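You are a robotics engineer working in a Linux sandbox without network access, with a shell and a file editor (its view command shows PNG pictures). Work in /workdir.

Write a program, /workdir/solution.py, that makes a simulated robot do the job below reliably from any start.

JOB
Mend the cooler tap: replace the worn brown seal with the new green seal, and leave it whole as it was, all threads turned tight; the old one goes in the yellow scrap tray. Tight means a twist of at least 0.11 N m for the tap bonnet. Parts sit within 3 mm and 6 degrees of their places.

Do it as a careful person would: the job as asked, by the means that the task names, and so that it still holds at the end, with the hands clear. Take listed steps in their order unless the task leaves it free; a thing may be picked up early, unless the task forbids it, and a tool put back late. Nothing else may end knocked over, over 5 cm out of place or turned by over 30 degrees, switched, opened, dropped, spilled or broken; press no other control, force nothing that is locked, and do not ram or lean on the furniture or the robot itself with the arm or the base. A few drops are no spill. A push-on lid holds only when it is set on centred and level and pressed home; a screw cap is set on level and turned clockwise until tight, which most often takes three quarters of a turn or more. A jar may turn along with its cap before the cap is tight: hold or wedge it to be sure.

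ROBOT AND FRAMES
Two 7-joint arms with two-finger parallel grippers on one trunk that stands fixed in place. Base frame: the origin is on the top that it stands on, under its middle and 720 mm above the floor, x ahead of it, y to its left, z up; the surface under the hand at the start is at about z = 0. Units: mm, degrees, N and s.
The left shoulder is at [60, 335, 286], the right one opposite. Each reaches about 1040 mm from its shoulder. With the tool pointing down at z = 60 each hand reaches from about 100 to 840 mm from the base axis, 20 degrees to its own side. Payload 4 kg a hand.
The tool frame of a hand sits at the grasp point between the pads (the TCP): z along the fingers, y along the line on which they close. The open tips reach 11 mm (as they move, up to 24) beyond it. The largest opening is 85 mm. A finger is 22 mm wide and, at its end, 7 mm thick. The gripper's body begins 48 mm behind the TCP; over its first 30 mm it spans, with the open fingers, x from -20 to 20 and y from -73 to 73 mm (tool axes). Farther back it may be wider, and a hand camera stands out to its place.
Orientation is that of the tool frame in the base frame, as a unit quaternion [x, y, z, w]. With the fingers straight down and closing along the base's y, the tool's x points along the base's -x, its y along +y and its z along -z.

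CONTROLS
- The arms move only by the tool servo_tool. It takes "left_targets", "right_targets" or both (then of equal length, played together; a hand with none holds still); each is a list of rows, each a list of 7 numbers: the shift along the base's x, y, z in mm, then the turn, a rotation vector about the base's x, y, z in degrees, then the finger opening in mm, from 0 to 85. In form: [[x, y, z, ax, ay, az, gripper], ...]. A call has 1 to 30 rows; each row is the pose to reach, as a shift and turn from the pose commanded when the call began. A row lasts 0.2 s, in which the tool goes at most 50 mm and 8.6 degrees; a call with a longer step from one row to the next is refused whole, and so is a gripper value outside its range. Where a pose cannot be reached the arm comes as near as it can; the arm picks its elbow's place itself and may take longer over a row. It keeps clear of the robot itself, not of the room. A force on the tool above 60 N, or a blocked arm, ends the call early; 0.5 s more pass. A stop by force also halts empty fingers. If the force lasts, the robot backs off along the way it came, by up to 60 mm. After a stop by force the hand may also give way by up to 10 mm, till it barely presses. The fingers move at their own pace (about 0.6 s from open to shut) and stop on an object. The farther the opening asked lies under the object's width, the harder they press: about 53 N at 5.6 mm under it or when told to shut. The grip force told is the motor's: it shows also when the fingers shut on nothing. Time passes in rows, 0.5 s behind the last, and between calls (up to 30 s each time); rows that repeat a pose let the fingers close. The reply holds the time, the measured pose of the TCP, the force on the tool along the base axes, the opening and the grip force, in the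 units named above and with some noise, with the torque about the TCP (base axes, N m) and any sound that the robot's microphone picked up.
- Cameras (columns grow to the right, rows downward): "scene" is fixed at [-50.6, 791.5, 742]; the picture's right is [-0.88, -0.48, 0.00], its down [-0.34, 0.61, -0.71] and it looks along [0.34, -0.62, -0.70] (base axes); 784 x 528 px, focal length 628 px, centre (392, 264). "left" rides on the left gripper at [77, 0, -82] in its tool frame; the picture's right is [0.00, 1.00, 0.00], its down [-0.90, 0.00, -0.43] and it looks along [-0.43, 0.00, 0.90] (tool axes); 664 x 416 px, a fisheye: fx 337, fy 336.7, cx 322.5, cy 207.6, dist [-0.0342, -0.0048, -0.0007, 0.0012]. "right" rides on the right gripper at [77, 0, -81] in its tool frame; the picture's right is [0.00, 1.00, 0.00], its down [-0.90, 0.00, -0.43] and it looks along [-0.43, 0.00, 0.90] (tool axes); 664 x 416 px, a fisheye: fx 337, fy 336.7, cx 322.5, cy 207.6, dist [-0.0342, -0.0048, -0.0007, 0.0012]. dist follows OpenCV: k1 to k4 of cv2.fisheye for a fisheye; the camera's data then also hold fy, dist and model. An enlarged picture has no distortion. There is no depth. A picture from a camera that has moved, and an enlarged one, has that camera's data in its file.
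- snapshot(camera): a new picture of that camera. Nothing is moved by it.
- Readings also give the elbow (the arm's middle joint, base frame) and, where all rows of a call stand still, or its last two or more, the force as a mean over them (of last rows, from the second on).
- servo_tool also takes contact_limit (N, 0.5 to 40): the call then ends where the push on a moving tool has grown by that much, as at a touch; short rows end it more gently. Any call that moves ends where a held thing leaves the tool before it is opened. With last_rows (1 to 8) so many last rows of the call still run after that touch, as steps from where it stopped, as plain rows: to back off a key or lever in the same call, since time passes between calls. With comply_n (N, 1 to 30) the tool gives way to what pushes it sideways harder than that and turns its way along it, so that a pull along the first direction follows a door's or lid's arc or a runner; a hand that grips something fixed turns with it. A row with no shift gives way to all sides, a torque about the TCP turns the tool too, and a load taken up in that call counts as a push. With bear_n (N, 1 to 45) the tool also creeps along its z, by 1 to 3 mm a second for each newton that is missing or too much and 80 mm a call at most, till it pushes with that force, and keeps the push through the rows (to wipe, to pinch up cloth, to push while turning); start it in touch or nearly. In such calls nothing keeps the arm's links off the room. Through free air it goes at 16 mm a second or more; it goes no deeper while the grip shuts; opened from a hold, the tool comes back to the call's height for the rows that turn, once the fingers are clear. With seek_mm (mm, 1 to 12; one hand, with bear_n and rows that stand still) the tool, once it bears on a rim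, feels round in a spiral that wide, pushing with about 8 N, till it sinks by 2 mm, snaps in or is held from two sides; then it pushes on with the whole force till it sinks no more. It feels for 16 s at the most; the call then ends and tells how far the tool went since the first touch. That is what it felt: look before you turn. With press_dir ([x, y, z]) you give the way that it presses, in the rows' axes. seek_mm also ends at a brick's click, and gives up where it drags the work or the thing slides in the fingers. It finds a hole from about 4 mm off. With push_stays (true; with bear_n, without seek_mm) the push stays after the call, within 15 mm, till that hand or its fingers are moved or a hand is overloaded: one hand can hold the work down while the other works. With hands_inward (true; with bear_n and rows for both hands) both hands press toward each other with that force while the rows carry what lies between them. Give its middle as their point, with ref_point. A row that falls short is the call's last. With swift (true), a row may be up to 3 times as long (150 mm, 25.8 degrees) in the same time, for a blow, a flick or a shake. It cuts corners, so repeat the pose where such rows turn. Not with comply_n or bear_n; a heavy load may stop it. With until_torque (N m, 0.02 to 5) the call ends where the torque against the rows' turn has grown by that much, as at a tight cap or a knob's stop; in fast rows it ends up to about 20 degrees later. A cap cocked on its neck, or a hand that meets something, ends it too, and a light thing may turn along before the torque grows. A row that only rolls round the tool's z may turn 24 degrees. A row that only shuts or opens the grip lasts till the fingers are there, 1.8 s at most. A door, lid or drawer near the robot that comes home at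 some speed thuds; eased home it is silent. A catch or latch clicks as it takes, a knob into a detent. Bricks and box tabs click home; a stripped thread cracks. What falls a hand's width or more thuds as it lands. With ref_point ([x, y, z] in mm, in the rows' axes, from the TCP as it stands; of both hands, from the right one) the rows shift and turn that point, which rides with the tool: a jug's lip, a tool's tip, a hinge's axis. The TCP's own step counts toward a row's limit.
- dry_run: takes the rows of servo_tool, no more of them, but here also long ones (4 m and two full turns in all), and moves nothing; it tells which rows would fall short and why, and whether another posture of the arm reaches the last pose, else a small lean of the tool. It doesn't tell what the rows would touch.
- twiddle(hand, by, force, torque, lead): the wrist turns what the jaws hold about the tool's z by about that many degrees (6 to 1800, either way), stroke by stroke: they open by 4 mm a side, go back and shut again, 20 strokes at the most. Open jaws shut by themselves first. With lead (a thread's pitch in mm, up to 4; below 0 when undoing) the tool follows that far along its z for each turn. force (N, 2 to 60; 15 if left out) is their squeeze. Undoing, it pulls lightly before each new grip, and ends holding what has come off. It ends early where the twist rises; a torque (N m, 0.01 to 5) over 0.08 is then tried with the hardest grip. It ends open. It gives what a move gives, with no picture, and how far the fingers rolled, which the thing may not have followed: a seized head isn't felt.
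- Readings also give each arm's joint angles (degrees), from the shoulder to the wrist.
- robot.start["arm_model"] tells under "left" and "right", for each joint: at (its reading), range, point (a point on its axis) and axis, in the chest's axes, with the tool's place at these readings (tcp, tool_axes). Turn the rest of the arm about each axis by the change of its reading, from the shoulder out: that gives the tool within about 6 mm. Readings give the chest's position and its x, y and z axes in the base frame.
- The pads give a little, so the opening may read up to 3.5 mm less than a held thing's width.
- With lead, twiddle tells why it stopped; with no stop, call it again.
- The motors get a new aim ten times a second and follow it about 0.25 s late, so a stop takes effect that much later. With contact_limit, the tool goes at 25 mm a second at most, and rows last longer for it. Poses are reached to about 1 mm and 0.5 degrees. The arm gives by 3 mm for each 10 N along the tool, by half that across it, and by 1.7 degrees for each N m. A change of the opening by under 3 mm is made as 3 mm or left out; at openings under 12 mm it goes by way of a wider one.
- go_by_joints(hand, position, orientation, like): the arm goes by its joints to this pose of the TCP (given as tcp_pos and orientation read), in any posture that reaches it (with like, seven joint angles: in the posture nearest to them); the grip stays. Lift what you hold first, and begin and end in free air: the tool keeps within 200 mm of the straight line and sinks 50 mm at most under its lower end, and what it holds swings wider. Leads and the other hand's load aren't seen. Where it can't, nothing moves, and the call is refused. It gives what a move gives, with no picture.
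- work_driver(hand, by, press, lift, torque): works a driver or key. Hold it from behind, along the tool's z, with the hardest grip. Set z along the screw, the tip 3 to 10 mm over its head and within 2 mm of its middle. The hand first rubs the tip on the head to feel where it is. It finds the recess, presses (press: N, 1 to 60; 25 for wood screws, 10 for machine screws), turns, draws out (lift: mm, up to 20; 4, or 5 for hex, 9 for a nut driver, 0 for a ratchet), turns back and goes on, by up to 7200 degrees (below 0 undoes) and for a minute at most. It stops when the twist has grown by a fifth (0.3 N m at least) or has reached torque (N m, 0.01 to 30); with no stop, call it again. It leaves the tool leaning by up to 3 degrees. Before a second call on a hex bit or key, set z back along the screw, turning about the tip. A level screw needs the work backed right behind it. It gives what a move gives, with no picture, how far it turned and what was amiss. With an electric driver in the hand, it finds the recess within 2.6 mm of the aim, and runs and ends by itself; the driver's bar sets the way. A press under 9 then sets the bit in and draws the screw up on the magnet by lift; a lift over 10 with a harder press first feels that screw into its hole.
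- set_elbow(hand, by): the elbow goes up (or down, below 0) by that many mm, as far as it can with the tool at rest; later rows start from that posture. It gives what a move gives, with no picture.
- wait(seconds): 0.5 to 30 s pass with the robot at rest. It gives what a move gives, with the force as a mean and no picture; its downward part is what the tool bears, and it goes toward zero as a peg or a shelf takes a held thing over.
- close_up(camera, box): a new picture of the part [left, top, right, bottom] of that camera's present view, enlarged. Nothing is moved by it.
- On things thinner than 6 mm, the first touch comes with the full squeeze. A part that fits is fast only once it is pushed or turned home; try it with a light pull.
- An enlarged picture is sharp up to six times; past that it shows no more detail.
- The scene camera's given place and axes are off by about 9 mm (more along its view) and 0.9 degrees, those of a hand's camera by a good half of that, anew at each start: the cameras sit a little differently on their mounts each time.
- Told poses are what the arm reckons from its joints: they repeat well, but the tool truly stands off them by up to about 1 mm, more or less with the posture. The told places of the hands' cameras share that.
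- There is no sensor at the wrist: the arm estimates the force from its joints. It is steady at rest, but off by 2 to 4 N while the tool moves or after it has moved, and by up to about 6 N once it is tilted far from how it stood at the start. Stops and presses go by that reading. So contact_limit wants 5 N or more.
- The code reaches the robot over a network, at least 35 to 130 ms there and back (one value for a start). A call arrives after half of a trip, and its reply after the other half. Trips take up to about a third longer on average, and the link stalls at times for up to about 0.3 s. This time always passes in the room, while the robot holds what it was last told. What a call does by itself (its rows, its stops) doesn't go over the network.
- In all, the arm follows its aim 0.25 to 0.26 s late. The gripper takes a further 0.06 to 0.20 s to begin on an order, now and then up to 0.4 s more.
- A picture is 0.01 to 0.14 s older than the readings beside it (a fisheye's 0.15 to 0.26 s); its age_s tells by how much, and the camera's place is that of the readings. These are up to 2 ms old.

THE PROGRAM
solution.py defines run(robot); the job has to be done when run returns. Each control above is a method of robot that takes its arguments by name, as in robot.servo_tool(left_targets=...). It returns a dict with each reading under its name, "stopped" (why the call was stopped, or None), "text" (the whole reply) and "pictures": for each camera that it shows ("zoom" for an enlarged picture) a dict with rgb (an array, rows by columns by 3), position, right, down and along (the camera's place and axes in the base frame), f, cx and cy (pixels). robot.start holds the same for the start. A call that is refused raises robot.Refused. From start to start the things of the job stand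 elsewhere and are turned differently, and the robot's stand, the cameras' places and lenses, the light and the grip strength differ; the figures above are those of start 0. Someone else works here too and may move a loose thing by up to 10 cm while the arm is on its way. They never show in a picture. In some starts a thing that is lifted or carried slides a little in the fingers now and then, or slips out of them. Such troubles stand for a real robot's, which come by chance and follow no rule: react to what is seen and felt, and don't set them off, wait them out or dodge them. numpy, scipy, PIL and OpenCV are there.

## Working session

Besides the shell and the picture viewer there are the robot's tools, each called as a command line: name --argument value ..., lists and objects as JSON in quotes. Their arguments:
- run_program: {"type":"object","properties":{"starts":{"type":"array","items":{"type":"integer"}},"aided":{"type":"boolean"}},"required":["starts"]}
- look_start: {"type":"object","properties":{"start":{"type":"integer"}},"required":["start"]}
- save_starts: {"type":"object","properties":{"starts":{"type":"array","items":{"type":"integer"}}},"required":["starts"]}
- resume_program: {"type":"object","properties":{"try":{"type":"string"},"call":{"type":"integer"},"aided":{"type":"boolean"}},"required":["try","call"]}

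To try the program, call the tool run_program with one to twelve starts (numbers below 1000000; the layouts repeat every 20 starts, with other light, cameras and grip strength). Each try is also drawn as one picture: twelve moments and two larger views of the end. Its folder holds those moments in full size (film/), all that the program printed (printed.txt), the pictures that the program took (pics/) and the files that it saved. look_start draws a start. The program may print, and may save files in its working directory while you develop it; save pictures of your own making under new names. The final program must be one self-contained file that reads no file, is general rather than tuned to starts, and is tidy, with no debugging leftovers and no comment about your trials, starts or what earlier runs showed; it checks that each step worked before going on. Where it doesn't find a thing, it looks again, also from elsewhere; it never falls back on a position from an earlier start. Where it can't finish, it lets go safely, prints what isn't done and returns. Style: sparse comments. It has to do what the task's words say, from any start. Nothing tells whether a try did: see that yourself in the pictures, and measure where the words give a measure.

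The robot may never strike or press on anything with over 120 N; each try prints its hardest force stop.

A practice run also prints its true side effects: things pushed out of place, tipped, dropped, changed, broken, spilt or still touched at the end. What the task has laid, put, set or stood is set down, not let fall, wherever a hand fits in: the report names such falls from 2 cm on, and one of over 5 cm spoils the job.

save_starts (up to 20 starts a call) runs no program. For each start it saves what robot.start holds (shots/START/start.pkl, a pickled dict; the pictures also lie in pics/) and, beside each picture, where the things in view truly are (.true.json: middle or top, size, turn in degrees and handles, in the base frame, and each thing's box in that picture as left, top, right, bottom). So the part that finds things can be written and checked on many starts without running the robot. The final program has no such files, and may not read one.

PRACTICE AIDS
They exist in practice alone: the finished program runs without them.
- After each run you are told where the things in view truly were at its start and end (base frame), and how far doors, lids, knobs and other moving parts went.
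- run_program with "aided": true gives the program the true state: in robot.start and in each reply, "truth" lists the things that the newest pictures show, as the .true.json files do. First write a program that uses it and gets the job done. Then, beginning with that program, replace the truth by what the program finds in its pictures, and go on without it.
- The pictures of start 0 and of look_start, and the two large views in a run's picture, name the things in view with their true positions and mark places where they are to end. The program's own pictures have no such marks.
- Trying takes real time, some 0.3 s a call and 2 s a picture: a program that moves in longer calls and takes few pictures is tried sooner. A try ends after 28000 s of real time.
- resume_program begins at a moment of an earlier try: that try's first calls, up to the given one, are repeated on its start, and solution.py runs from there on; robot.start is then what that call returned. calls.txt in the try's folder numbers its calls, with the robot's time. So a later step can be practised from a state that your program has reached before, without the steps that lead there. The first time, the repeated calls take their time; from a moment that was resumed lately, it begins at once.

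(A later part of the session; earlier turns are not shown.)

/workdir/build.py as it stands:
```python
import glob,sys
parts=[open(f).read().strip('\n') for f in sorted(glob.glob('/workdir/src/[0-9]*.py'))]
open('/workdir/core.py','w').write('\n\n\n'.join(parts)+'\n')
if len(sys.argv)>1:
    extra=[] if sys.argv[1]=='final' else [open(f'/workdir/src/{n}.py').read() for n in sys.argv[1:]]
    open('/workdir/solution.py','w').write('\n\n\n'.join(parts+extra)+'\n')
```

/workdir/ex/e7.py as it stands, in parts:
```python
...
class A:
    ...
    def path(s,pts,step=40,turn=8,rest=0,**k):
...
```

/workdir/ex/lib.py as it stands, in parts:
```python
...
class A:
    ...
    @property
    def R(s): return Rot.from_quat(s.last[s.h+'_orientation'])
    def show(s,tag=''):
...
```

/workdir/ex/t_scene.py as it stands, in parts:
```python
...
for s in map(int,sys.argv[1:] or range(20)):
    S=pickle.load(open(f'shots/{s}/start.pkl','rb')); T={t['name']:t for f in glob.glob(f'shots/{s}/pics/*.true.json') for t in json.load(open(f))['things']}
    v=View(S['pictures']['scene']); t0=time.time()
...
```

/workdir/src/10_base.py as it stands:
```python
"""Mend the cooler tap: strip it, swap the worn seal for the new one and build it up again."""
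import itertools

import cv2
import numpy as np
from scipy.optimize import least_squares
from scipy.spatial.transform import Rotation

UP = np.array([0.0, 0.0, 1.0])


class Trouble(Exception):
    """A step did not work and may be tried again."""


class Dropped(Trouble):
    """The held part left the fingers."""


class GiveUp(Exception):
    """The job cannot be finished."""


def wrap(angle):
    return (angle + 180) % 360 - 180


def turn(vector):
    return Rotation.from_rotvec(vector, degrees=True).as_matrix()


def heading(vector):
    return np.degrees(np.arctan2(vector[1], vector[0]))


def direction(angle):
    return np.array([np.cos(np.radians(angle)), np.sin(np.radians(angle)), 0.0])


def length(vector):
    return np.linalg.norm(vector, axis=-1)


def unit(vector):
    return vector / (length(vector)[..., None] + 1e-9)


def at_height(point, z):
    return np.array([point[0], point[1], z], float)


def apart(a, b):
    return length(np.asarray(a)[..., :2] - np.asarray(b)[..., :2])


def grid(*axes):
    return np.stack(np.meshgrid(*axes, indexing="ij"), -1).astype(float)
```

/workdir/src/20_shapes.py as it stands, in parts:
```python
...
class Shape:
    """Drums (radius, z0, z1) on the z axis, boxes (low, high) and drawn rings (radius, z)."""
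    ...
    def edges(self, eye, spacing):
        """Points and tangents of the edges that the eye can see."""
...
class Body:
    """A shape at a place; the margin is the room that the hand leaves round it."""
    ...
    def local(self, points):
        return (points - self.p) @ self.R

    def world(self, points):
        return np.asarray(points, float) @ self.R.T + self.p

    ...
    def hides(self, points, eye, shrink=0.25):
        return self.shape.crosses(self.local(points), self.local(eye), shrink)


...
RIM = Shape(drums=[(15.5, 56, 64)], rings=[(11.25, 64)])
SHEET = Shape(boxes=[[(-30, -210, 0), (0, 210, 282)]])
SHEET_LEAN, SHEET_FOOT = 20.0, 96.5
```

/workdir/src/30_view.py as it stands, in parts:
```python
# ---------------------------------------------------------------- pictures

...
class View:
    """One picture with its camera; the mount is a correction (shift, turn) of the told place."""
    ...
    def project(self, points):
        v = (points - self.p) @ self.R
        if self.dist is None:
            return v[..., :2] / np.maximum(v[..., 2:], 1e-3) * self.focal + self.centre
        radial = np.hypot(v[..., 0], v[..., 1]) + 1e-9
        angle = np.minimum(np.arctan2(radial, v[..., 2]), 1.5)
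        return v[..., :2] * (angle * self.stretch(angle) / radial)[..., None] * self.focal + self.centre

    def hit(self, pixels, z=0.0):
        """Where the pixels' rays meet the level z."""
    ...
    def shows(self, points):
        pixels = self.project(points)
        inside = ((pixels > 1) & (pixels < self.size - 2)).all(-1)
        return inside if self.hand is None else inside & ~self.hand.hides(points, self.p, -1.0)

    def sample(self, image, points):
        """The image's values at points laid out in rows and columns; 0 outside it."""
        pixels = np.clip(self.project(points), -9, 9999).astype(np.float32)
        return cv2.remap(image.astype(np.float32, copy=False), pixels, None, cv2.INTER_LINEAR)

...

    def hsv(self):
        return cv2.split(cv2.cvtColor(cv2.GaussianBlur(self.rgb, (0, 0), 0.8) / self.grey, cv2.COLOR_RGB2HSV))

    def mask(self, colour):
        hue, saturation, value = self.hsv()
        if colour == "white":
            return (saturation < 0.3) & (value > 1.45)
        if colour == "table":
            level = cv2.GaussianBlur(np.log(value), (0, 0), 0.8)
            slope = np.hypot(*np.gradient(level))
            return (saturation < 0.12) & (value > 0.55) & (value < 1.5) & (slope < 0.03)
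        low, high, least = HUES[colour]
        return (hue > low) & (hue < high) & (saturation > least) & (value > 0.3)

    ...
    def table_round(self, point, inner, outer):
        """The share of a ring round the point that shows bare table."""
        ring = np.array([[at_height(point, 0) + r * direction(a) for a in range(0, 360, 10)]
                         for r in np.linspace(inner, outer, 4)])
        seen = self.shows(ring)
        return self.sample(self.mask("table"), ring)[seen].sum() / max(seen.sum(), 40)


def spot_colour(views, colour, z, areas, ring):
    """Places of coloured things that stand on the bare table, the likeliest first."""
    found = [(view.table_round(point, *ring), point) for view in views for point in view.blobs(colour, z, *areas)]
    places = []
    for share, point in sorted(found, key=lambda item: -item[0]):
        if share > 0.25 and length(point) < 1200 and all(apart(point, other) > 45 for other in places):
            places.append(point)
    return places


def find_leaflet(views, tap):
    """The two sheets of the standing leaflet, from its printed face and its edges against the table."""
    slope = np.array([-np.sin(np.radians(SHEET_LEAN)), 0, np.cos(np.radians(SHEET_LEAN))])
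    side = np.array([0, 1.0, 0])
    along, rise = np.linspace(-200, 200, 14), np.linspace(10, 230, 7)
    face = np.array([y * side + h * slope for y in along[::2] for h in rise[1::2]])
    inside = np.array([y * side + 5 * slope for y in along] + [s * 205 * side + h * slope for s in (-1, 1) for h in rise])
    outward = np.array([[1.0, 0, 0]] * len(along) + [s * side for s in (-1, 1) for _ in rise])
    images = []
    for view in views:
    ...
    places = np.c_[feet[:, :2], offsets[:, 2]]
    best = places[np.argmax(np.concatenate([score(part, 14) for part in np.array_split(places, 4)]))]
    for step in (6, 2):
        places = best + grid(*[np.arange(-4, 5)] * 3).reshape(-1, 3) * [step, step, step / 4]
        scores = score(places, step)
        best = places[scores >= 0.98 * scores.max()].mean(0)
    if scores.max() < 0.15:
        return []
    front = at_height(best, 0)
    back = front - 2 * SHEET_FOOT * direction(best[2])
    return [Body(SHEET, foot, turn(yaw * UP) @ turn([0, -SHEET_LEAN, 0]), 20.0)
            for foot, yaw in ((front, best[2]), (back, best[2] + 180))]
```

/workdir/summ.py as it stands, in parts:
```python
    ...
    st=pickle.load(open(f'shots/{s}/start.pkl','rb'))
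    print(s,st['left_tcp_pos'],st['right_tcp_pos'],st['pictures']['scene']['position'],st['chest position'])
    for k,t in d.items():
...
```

View /workdir/m0.png

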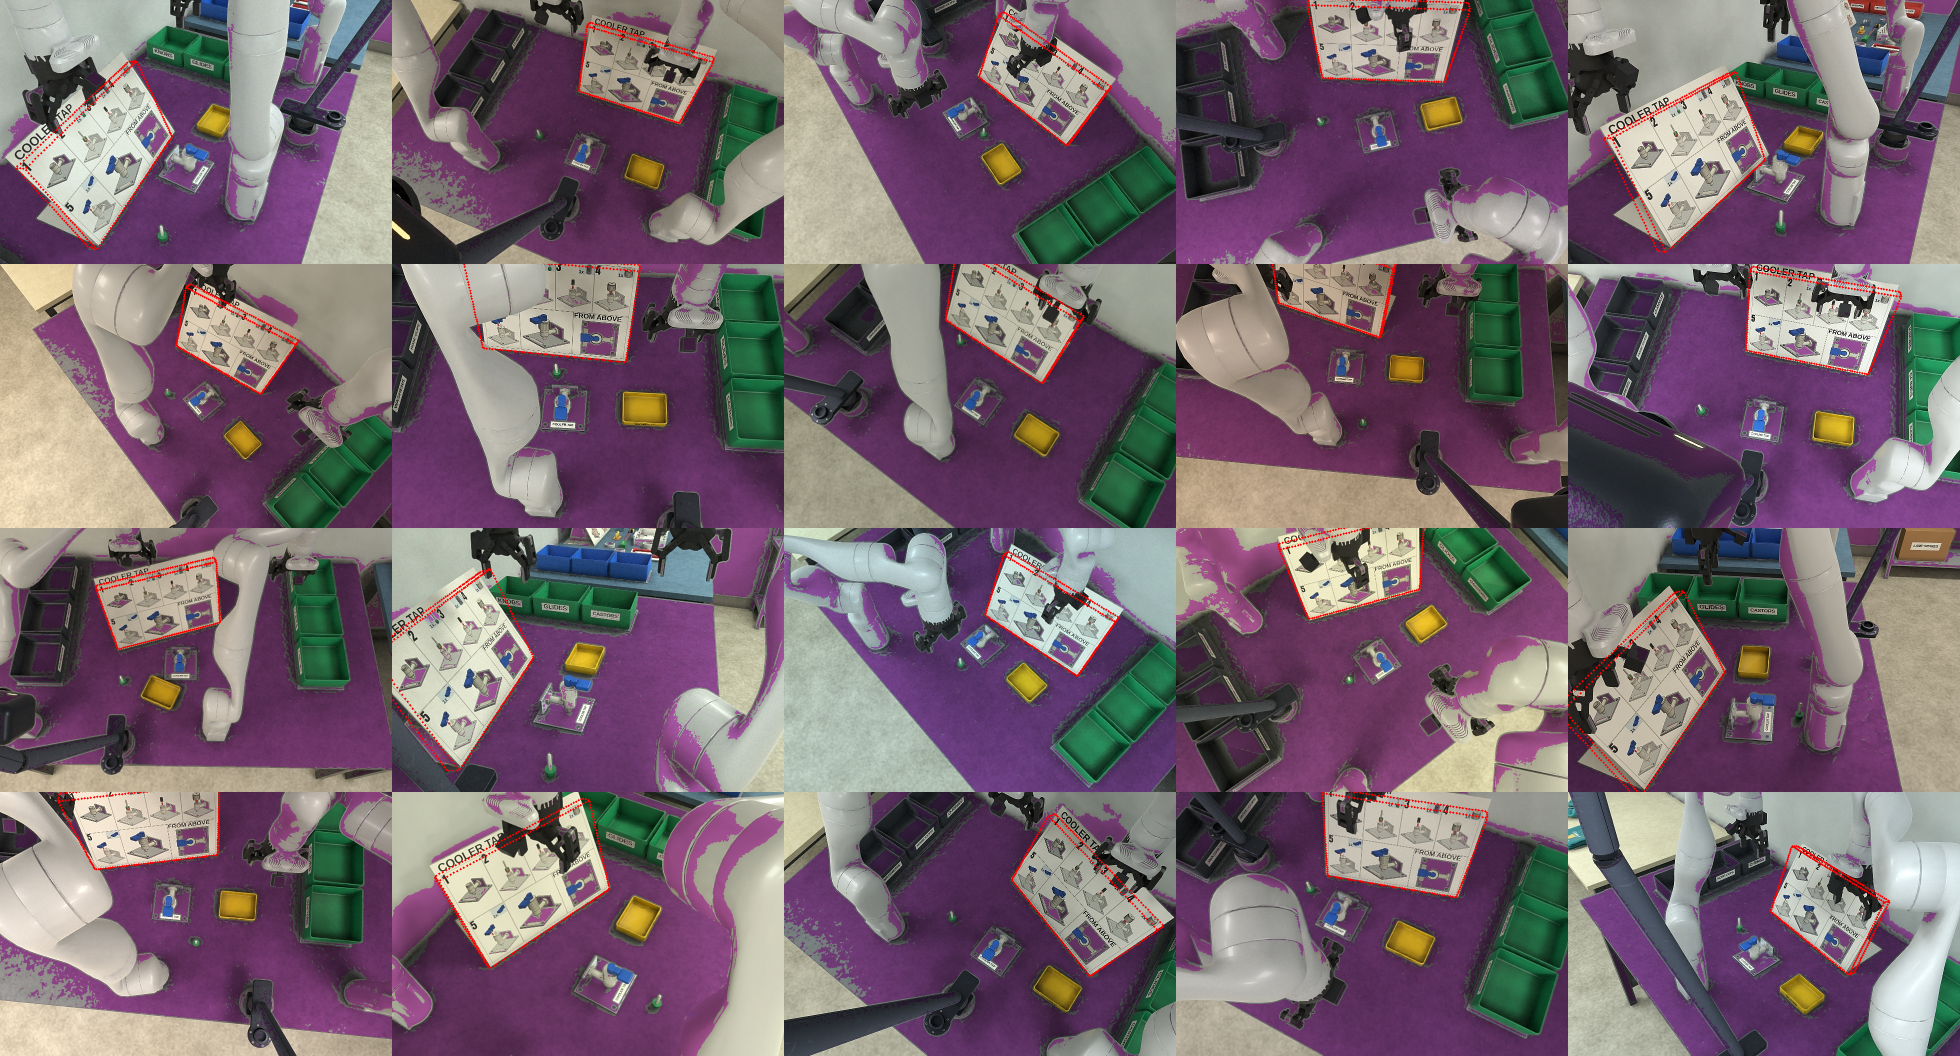

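```bash
cd /workdir; python3 - <<'E'
import re
s=open('src/20_shapes.py').read()
s=s.replace('''SHEET = Shape(boxes=[[(-30, -210, 0), (0, 210, 282)]])
SHEET_LEAN, SHEET_FOOT = 20.0, 96.5
''','''SHEET = Shape(boxes=[[(-30, -210, 0), (0, 210, 297)]])
SHEET_PROP = Shape(boxes=[[(-195, -210, 0), (-130, 210, 265)], [(-130, -210, 0), (-70, 210, 135)]])
SHEET_LEAN = 26.5
COLUMN = Shape(drums=[(52, 0, 250), (72, 210, 350)])
UPRIGHT_ARM = Shape(drums=[(85, 250, 800)])
MAST = Shape(drums=[(50, 0, 110)], boxes=[[(-130, -35, 60), (55, 35, 150)], [(-200, -45, 150), (25, 45, 900)]])


def finger_tip(width):
    """How far the pads reach beyond the tool point at this opening."""
    return np.interp(width, [0, 20, 40, 60, 85], [23.5, 23.5, 22, 18.5, 11])


def hand_shape(width):
    """What the hand hides from its own camera."""
    tip, half = finger_tip(width), width / 2
    boxes = [[(-20, -73, -78), (20, 73, -45)]]
    for side in (-1, 1):
        for x, near, far, end in ((11, 0, 7.5, tip), (10, 5, 15, tip - 4), (15, 5, 24, tip - 22), (20, -4, 36, tip - 38)):
            boxes.append(np.sort([(-x, side * (half + near), -50), (x, side * (half + far), end)], 0))
    return Shape(boxes=boxes)


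def hand_balls(width):
    """Balls (x, y, z, radius) in the tool's axes that cover the hand, its camera and the wrist."""
    tip, half = finger_tip(width), width / 2
    balls = [(0, 0, -z, 46) for z in range(95, 320, 40)] + [(80, 0, -93, 32), (50, 0, -110, 25)]
    for side in (-1, 1):
        balls += [(45, side * 20, -165, 32), (0, side * (48 + width / 9), -68, 19), (0, side * (half + 17), tip - 50, 15)]
        for x in (-1, 1):
            balls += [(7.5 * x, side * (half + 3.5), tip - 3.5, 3.5), (5 * x, side * (half + 7), tip - 14, 6.5),
                      (3 * x, side * (half + 9), tip - 30, 10), (10 * x, side * (half + 6), tip - 50, 10)]
    return np.array(balls, float)
''')
open('src/20_shapes.py','w').write(s)
s=open('src/30_view.py').read()
s=s.replace('''    front = at_height(best, 0)
    back = front - 2 * SHEET_FOOT * direction(best[2])
    return [Body(SHEET, foot, turn(yaw * UP) @ turn([0, -SHEET_LEAN, 0]), 20.0)
            for foot, yaw in ((front, best[2]), (back, best[2] + 180))]
''','''    foot, R = at_height(best, 0), turn(best[2] * UP)
    return [Body(SHEET, foot, R @ turn([0, -SHEET_LEAN, 0]), 16.0), Body(SHEET_PROP, foot, R, 16.0)]
''').replace('"""The two sheets of the standing leaflet,','"""The standing leaflet,')
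s=s.replace('''        return self.sample(self.mask("table"), ring)[seen].sum() / max(seen.sum(), 40)
''','''        return self.sample(self.mask("table"), ring)[seen].sum() / max(seen.sum(), 40)

    def edge_field(self, pixels):
        """Edge strength and doubled edge direction at a scale of so many pixels."""
        sigma = 2 ** (round(2 * np.log2(max(0.45 * pixels, 0.7))) / 2)
        if sigma not in self.fields:
            image = cv2.GaussianBlur(np.log(self.rgb + 8), (0, 0), sigma) * (2.5 * sigma)
            image = image - 0.6 * image.mean(2, keepdims=True)
            dx, dy = cv2.Sobel(image, -1, 1, 0) / 8, cv2.Sobel(image, -1, 0, 1) / 8
            xx, yy, xy = (dx * dx).sum(2), (dy * dy).sum(2), (dx * dy).sum(2)
            strength = np.sqrt(xx + yy) + 1e-6
            field = np.dstack([xx - yy, 2 * xy]) / (strength * (strength + 0.08))[..., None]
            self.fields[sigma] = cv2.GaussianBlur(field, (0, 0), 0.8 * sigma)
        return self.fields[sigma]
''')
s=s.replace('''        hue, saturation, value = self.hsv()
        if colour == "white":''','''        hue, saturation, value = self.hsv
        if colour == "white":''').replace('''    def hsv(self):''','''    @functools.cached_property
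    def hsv(self):''')
open('src/30_view.py','w').write(s)
s=open('src/10_base.py').read()
s=s.replace('import itertools','import functools\nimport itertools')
open('src/10_base.py','w').write(s)
E
cat > src/40_fit.py <<'E'
# ---------------------------------------------------------------- measuring

LEVEL = ((1.0, 0, 0), (0, 1.0, 0))


def match(views, body, shifts, step, others=()):
    """How well the pictures' edges follow the body's, for each of the shifts."""
    total, count = np.zeros(len(shifts)), 0.0
    for view in views:
        points, tangents = body.shape.edges(body.local(view.p), max(1.0, 1.2 * step))
        points, tangents = body.world(points), tangents @ body.R.T
        seen = view.shows(points)
        for other in others:
            seen &= ~other.hides(points, view.p)
        count += max(seen.sum(), 0.5 * len(seen))
        if seen.any():
            points, tangents = points[seen], tangents[seen]
            run = unit(view.project(points + 0.1 * tangents) - view.project(points))
            normal = np.stack([run[:, 1] ** 2 - run[:, 0] ** 2, -2 * run[:, 0] * run[:, 1]], -1)
            field = view.edge_field(max(step, 0.5) * view.focal[0] / length(body.p - view.p))
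            total += (view.sample(field, points + shifts[:, None]) * normal).sum((1, 2))
    return total / count


def fit(views, guesses, reach, slides=LEVEL, spins=(), others=()):
    """The pose near one of the guesses whose outline suits the pictures best, and how well."""
    def best_shift(body, step, cells):
        shifts = grid(*[np.arange(-cells, cells + 1) * step] * len(slides)).reshape(-1, len(slides)) @ np.array(slides)
        scores = match(views, body, shifts, step, others)
        return scores.max(), Body(body.shape, body.p + shifts[np.argmax(scores)], body.R)

    def refine(body):
        for step in (1.0, 1.0, 0.5, 0.25, 0.12):
            score, body = best_shift(body, step, 2)
            for axis in spins:
                turned = [Body(body.shape, body.p, turn(np.array(axis) * k * step * 1.6) @ body.R) for k in (-2, -1, 0, 1, 2)]
                score, body = max((best_shift(one, step, 2) for one in turned), key=lambda item: item[0])
        return score, body

    coarse = sorted((best_shift(guess, 1.5, int(np.ceil(reach / 1.5))) for guess in guesses), key=lambda item: -item[0])
    score, body = max((refine(body) for _, body in coarse[:4]), key=lambda item: item[0])
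    return body, score


def table_texture(view, points):
    """The table's grain seen from above, and where it is the bare table's."""
    image = np.log(view.sample(view.rgb, points) + 1)
    level = image.mean(2)
    smooth = cv2.GaussianBlur(level, (0, 0), 1.2)
    grain = smooth - cv2.GaussianBlur(level, (0, 0), 4)
    usual = np.log(view.grey + 1)
    tint = cv2.GaussianBlur(image - level[..., None], (0, 0), 2) - (usual - usual.mean())
    bare = (np.abs(smooth - usual.mean()) < 0.6) & (np.abs(grain) < 0.09) & (length(tint) < 0.12)
    return grain, cv2.erode(bare.astype(np.uint8), np.ones((45, 45)), borderValue=0) > 0


def peak_offset(before, at, after):
    return 0.5 * (before - after) / min(before - 2 * at + after, -1e-6)


def calibrate(views, centre):
    """The camera mount that makes the table's grain agree between views; None if it does not."""
    points = grid(np.arange(-200, 200), np.arange(-200, 200), [0])[:, :, 0] + at_height(centre, 0)
    mount, half = np.zeros(6), 18
    for reach in (24, 4):
        for view in views:
            view.mount(mount)
        textures = [table_texture(view, points) for view in views]
        pairs, wide = [], half + reach
        for (first, (grain, bare)), (second, (other, other_bare)) in itertools.combinations(zip(views, textures), 2):
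            here, there = [], []
            for i, j in itertools.product(range(wide, 400 - wide, 20), repeat=2):
                if bare[i, j] and other_bare[i, j]:
                    fits = cv2.matchTemplate(other[i - wide:i + wide + 1, j - wide:j + wide + 1],
                                             grain[i - half:i + half + 1, j - half:j + half + 1], cv2.TM_CCOEFF_NORMED)
                    a, b = np.unravel_index(np.argmax(fits), fits.shape)
                    if fits[a, b] > 0.6 and 0 < a < 2 * reach and 0 < b < 2 * reach:
                        here.append(points[i, j])
                        there.append(points[i, j] + [a - reach + peak_offset(*fits[a - 1:a + 2, b]),
                                                     b - reach + peak_offset(*fits[a, b - 1:b + 2]), 0])
            if here:
                seen = first.project(np.array(here)), second.project(np.array(there))
                pairs += [(first, second, *seen), (second, first, *seen[::-1])]

        def misfit(trial):
            for view in views:
                view.mount(trial)
            errors = [(second.project(first.hit(a)) - b).ravel() for first, second, a, b in pairs]
            return np.concatenate(errors + [trial * [0.1, 0.1, 0.1, 1, 1, 1]])

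        result = least_squares(misfit, mount, loss="soft_l1", f_scale=0.3)
        mount = result.x
    errors = misfit(mount)
    return mount if len(errors) > 400 and np.median(np.abs(errors)) < 0.6 else None
E
cat > src/50_arm.py <<'E'
# ---------------------------------------------------------------- arms

UPPER_ARM, FOREARM, WRIST, SHOULDER_Z = 420.0, 314.0, 309.5, 286.0
DOWN = np.diag([-1.0, 1.0, -1.0])


class Pose:
    """A tool pose: the camera is opposite the yaw, and a tilt leans the wrist toward the yaw."""

    def __init__(self, p, yaw, tilt=0.0):
        self.p, self.yaw, self.tilt = np.array(p, float), yaw, tilt
        self.R = turn([0, 0, yaw]) @ DOWN @ turn([0, tilt, 0])

    def to(self, p):
        return Pose(p, self.yaw, self.tilt)

    def at(self, z):
        return self.to(at_height(self.p, z))

    def raised(self, by):
        return self.to(self.p + by * UP)

    def backed(self, by):
        return self.to(self.p - by * self.R[:, 2])


class Arm:
    def __init__(self, robot, name):
        self.robot, self.name, self.reading = robot, name, robot.start
        self.model = robot.start["arm_model"][name]
        self.chest = np.array(robot.start["chest position"], float)
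        self.base = at_height(self.chest + self.model["point"][0], 0)
        self.opening = 85.0
        self.mount, self.grey = None, None
        self.load = np.zeros((0, 4))
        self.home_bearing = self.bearing(self.pose.p)
        self.parked = False

    def read(self, key):
        return np.array(self.reading[f"{self.name}_{key}"], float)

    @property
    def R(self):
        return Rotation.from_quat(self.read("orientation")).as_matrix()

    @property
    def pose(self):
        R = self.R
        yaw = heading(R[:, 1]) - 90
        return Pose(self.read("tcp_pos"), yaw, np.degrees(np.arctan2(-R[:, 2] @ direction(yaw), -R[2, 2])))

    def bearing(self, point):
        return heading(point - self.base)

    def roll(self, pose):
        """The tool's yaw counted from the middle of the last joint's range."""
        return wrap(pose.yaw - self.bearing(pose.p) + 180)

    def rolled(self, p, roll, tilt=0.0):
        return Pose(p, self.bearing(p) - 180 + roll, tilt)

    @staticmethod
    def fold(out, up):
        """Shoulder and elbow angles that put the wrist so far out from the shoulder and above it."""
        span = np.hypot(out, up)
        shoulder = np.arccos(np.clip((UPPER_ARM ** 2 + span ** 2 - FOREARM ** 2) / (2 * UPPER_ARM * span), -1, 1))
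        elbow = np.arccos(np.clip((span ** 2 - UPPER_ARM ** 2 - FOREARM ** 2) / (2 * UPPER_ARM * FOREARM), -1, 1))
        return np.degrees([np.arctan2(out, up) - shoulder, elbow])

    def strain(self, pose):
        """How awkward the pose is with the elbow up; infinite where it is out of reach."""
        along = pose.R[:, 2]
        wrist = pose.p - WRIST * along - at_height(self.base, SHOULDER_Z)
        span, outward = length(wrist), direction(heading(wrist))
        lean, bend = self.fold(length(wrist[:2]), wrist[2])
        forearm = np.sin(np.radians(lean + bend)) * outward + np.cos(np.radians(lean + bend)) * UP
        flex = np.degrees(np.arccos(np.clip(forearm @ along, -1, 1)))
        roll = np.degrees(np.arccos(np.clip(unit(np.cross(along, forearm)) @ pose.R[:, 1], -1, 1)))
        roll = max(roll, abs(self.roll(pose)))
        if not (262 < span < 729 and 15 < flex < 112 and roll < 152 and lean > -25 and wrist[0] > -60):
            return np.inf
        return (max(span - 660, 0) / 4 + 2 * max(8 - lean, 0) + max(roll - 100, 0) / 2 + roll / 20
                + max(flex - 100, 0) + abs(pose.tilt) / 2)

    def call(self, control, **arguments):
        self.reading = getattr(self.robot, control)(**arguments)
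        return self.reading

    def play(self, rows, **options):
        """Run rows of shift and turn; True if a touch or twist that was asked for ended them."""
        targets = [[*map(float, row), float(self.opening)] for row in rows]
        reply = self.call("servo_tool", **{f"{self.name}_targets": targets}, **options)
        stopped = reply["stopped"]
        if stopped and "left the tool" in stopped:
            raise Dropped("a part slipped out of the fingers")
        if stopped and ("as was asked" in stopped or "until_torque" in options or "seek_mm" in options):
            return True
        if stopped or "out of reach" in reply["text"]:
            raise Trouble(f"the {self.name} arm was stopped: {stopped or 'out of reach'}")
        return False

    def between(self, poses, step, swing):
        """The poses on the way through the given ones, so many mm and degrees apart at most."""
        way = []
        for a, b in zip(poses, poses[1:]):
            first, last = np.r_[a.p, self.roll(a), a.tilt], np.r_[b.p, self.roll(b), b.tilt]
            near = max(min(apart(a.p, self.base), apart(b.p, self.base), apart((a.p + b.p) / 2, self.base)), 100)
            angle = np.hypot(abs(last[3] - first[3]) + np.degrees(apart(a.p, b.p) / near), b.tilt - a.tilt)
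            count = int(max(length(b.p - a.p) / step, angle / swing)) + 1
            way += [self.rolled(v[:3], v[3], v[4]) for v in np.linspace(first, last, count + 1)[1:]] + [b]
        return way

    def rows(self, poses):
        start, R, rows, last = self.read("tcp_pos"), self.R, [], np.zeros(3)
        for pose in poses:
            vector = Rotation.from_matrix(pose.R @ R.T).as_rotvec(degrees=True)
            last = min((vector + 360 * k * unit(vector) for k in (-1, 0, 1)), key=lambda v: length(v - last))
            rows.append(np.r_[pose.p - start, last])
        return rows

    def can(self, *poses):
        way = self.between([self.pose, *poses], 250, 50)
        targets = [[*map(float, row), float(self.opening)] for row in self.rows(way[:30])]
        return not self.robot.dry_run(**{f"{self.name}_targets": targets}).get(f"{self.name} hand would fall short")

    def go(self, *poses, step=38.0, **options):
        way = self.between([self.pose, *poses], step, 7.0)
        way.append(way[-1])
        for part in np.array_split(way, (len(way) + 29) // 30):
            if self.play(self.rows(part), **options):
                return True
        return False

    def settle(self, pose):
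        """Take out what the arm stands off the pose."""
        for _ in range(3):
            if apart(self.pose.p, pose.p) < 0.25:
                break
            self.go(pose)

    def nudge(self, rise, roll=0.0, step=2.0, swing=8.0, **options):
        """Shift and roll about the upright from the pose commanded last; for moves in contact."""
        count = min(int(max(abs(rise) / step, abs(roll) / swing) - 1e-6) + 1, 30)
        return self.play([(0, 0, rise * k / count, 0, 0, roll * k / count) for k in range(1, count + 1)], **options)

    def grip(self, opening):
        self.opening = opening
        self.nudge(0)
        return float(self.read("grip_width"))

    def take_posture(self, bearing, lean, bend, flex, roll):
        """Go by the joints to a posture with the elbow up and in the plane of the arm."""
        axes = np.array(self.model["axis"], float)
        side = np.sign(axes[0, 2])
        joints = [side * bearing, lean, 0, bend, 0, flex, side * roll]
        R, p = np.array(self.model["tool_axes"], float).T, np.array(self.model["tcp"], float)
        for joint, at, point, axis in list(zip(joints, self.model["at"], self.model["point"], axes))[::-1]:
            step = turn(unit(axis) * (joint - at))
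            R, p = step @ R, step @ (p - point) + point
        self.call("go_by_joints", hand=self.name, position=(p + self.chest).tolist(),
                  orientation=Rotation.from_matrix(R).as_quat().tolist(), like=[float(j) for j in joints])
        if self.reading["stopped"]:
            raise Trouble(f"the {self.name} arm was stopped: {self.reading['stopped']}")

    def raise_elbow(self):
        if abs(self.read("joint angles")[2]) > 35:
            self.call("set_elbow", hand=self.name, by=100)

    def view(self, picture):
        hand = Body(hand_shape(float(self.read("grip_width"))), self.read("tcp_pos"), self.R)
        return View(picture, np.zeros(6) if self.mount is None else self.mount, self.grey, hand)

    def snapshot(self):
        return self.view(self.robot.snapshot(camera=self.name)["pictures"][self.name])

    def close_up(self, wide, point, radius):
        """An enlarged picture round a point of the present wide view."""
        middle = wide.project(point)
        half = np.clip(wide.focal[0] * radius / length(point - wide.p), 30, 200)
        middle = np.clip(middle, half, wide.size - half)
        box = [int(v) for v in (*(middle - half), *(middle + half))]
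        return self.view(self.robot.close_up(camera=self.name, box=box)["pictures"]["zoom"])
E
cat > ex/t_hand.py <<'E'
import sys,pickle,json,glob,time; sys.path.insert(0,'/workdir')
from core import *
ims=[]
for s in (0,4,11,7,3,14):
    S=pickle.load(open(f'shots/{s}/start.pkl','rb')); v=View(S['pictures']['scene']); im=cv2.resize(S['pictures']['scene']['rgb'][...,::-1],None,fx=1,fy=1)
    for h in ('left','right'):
        R=Rotation.from_quat(S[h+'_orientation']).as_matrix()
        for b in hand_balls(85):
            P=R@b[:3]+S[h+'_tcp_pos']; cv2.circle(im,tuple(np.clip(v.project(P),-3000,3000).astype(int)),int(b[3]*v.focal[0]/((P-v.p)@v.R[:,2])),(0,255,255),1)
    for B in [Body(MAST,[0,0,0]),Body(COLUMN,[60,330,0]),Body(COLUMN,[60,-330,0])]+find_leaflet([v],at_height(spot_colour([v],'blue',97,(500,4000),(110,150))[0],0)):
        for u in v.project(B.world(B.shape.edges(B.local(v.p),5)[0])): cv2.circle(im,tuple(np.clip(u,-9,2000).astype(int)),1,(0,0,255),-1)
    ims.append(cv2.resize(im,(660,444),interpolation=cv2.INTER_AREA))
cv2.imwrite('m0.png',np.vstack([np.hstack(ims[i:i+3]) for i in range(0,len(ims),3)]))
E
python3 build.py; python3 ex/t_hand.py; grep -h STOP -A3 runs/009*/printed.txt | cut -c1-300 | head -12;  grep -h "^do " runs/009_start2/printed.txt | cut -c1-300; grep -h "^put\|^seek\|^press" runs/009_start1/printed.txt | cut -c1-330 | head -20; grep -h -B3 "^seek" runs/009_start1/printed.txt | cut -c1-400
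```

```text
STOP time: 169.4
left_tcp_pos: [241.1, 185.1, 456.4]
left_orientation: [0.0, 1.0, 0.0, 0.0]
left_ft_force: [-1.7, 2.5, -0.6]
--
STOP time: 149.6
left_tcp_pos: [241.5, 185.8, 468.8]
left_orientation: [-0.001, 1.0, -0.001, 0.0]
left_ft_force: [-0.5, -0.8, -0.9]
--
STOP time: 163.0
left_tcp_pos: [318.4, 217.5, 395.3]
do t 152.7 [350.0, -62.2, 88.5] err [ 0.  -0.2 -2.9] F [0.6, -1.9, -9.9] Tz -0.02 w 38.4 42.4 j [ 87  48  71 116 -55  60 -11]  
do t 163.3 [349.4, -61.4, 89.5] err [-0.6  0.6  0.2] F [-2.8, -0.5, 1.3] Tz -0.04 w 38.1 42.6 j [ 87  47  70 115 -54  59 -12]  
do t 173.1 [349.6, -61.6, 86.9] err [-0.4  0.4 -0.4] F [-3.3, -0.7, 2.0] Tz -0.05 w 38.7 42.6 j [ 86  47  69 116 -54  58 -11]  
do t 183.1 [349.9, -61.7, 84.8] err [-0.1  0.3 -0.4] F [0.0, -3.1, 1.8] Tz -0.03 w 38.4 42.5 j [ 86  47  68 116 -54  57 -12]  
do t 192.7 [349.0, -60.6, 84.5] err [-1.   1.4  0. ] F [-1.9, 1.6, 0.2] Tz -0.07 w 38.1 41.7 j [ 10  40 -48 113  42  46  49] stopped in row 14 (right hand): the torque grew by the amount asked; the commanded pose is 
put blue tap paddle t 26.5 [330.1, -120.0, 26.2] err [0.1 0.  0. ] F [-0.2, -1.0, 1.7] Tz 0.28 w 20.0 50.7 j [  3  47 -51 125  64  40  80] stopped in row 6 (right hand): the force on the tool changed by as much as was asked; the  
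put tap bonnet t 80.9 [329.8, -39.9, 30.1] err [-0.2  0.1  0. ] F [-0.1, -0.6, 1.8] Tz 0.2 w 38.9 50.6 j [ 11  54 -56 114  62  50 105] stopped in row 6 (right hand): the force on the tool changed by as much as was asked; the  
put tap spring t 92.6 [330.4, 40.1, 34.1] err [0.4 0.1 0. ] F [-1.1, -2.4, 3.6] Tz 0.36 w 14.5 50.6 j [ 21  57 -56 102  58  55 107] stopped in row 6 (right hand): the force on the tool changed by as much as was asked; the  
put worn brown seal t 104.5 [299.7, 120.1, 53.9] err [-0.3  0.1  0. ] F [1.1, -1.4, 1.8] Tz 0.33 w 5.5 48.4 j [ 32  58 -56  91  54  61 106] stopped in row 6 (right hand): the force on the tool changed by as much as was asked; the  
put new green seal t 116.2 [187.8, -0.1, 114.4] err [-0.2 -0.1  0. ] F [-0.1, -0.8, 1.0] Tz -0.3 w 5.5 48.2 j [ 26  40 -64 118  46  52  93] stopped in row 7 (right hand): the force on the tool changed by as much as was asked; the  
seek t 126.8 [186.7, -2.0, 94.1] err [0. 0. 0.] F [-0.1, -2.1, 2.0] Tz 0.02 w 5.5 48.4 j [ 27  40 -60 121  50  47  89] stopped in row 5 (right hand): it sank and bears again, or is held from two sides; the com 
put tap spring t 141.7 [188.0, 0.4, 89.4] err [0.  0.4 0. ] F [1.1, -2.1, 5.7] Tz 0.23 w 14.0 50.7 j [ 28  41 -59 121  51  47  88] stopped in row 22 (right hand): the force on the tool changed by as much as was asked; the 
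put tap bonnet t 157.2 [188.9, -0.3, 90.8] err [ 0.9 -0.3  0. ] F [-0.4, -1.7, 2.8] Tz 0.21 w 38.9 50.5 j [ 23  48 -70 120  58  55 127] stopped in row 20 (right hand): the force on the tool changed by as much as was asked; the 
put blue tap paddle t 215.9 [188.4, 0.1, 113.2] err [0.4 0.1 0. ] F [-2.0, -1.1, 2.5] Tz 0.06 w 20.0 50.8 j [ 30  34 -55 119  41  46  70] stopped in row 10 (right hand): the force on the tool changed by as much as was asked; the 
press t 218.7 [188.3, -0.2, 111.5] err [ 0.3 -0.2  0. ] F [0.3, -0.7, 2.4] Tz 0.24 w 20.0 50.8 j [ 31  34 -54 119  41  46  70] stopped in row 10 (right hand): the force on the tool changed by as much as was asked; the snap
chest position: [-0.0, 0.0, 285.9]
chest axes: [[1.0, 0.0, 0.0], [0.0, 1.0, 0.0], [0.0, 0.0, 1.0]]
stopped in row 5 (right hand): it sank and bears again, or is held from two sides; the commanded pose is now the measured one
seek t 126.8 [186.7, -2.0, 94.1] err [0. 0. 0.] F [-0.1, -2.1, 2.0] Tz 0.02 w 5.5 48.4 j [ 27  40 -60 121  50  47  89] stopped in row 5 (right hand): it sank and bears again, or is held from two sides; the com 
```

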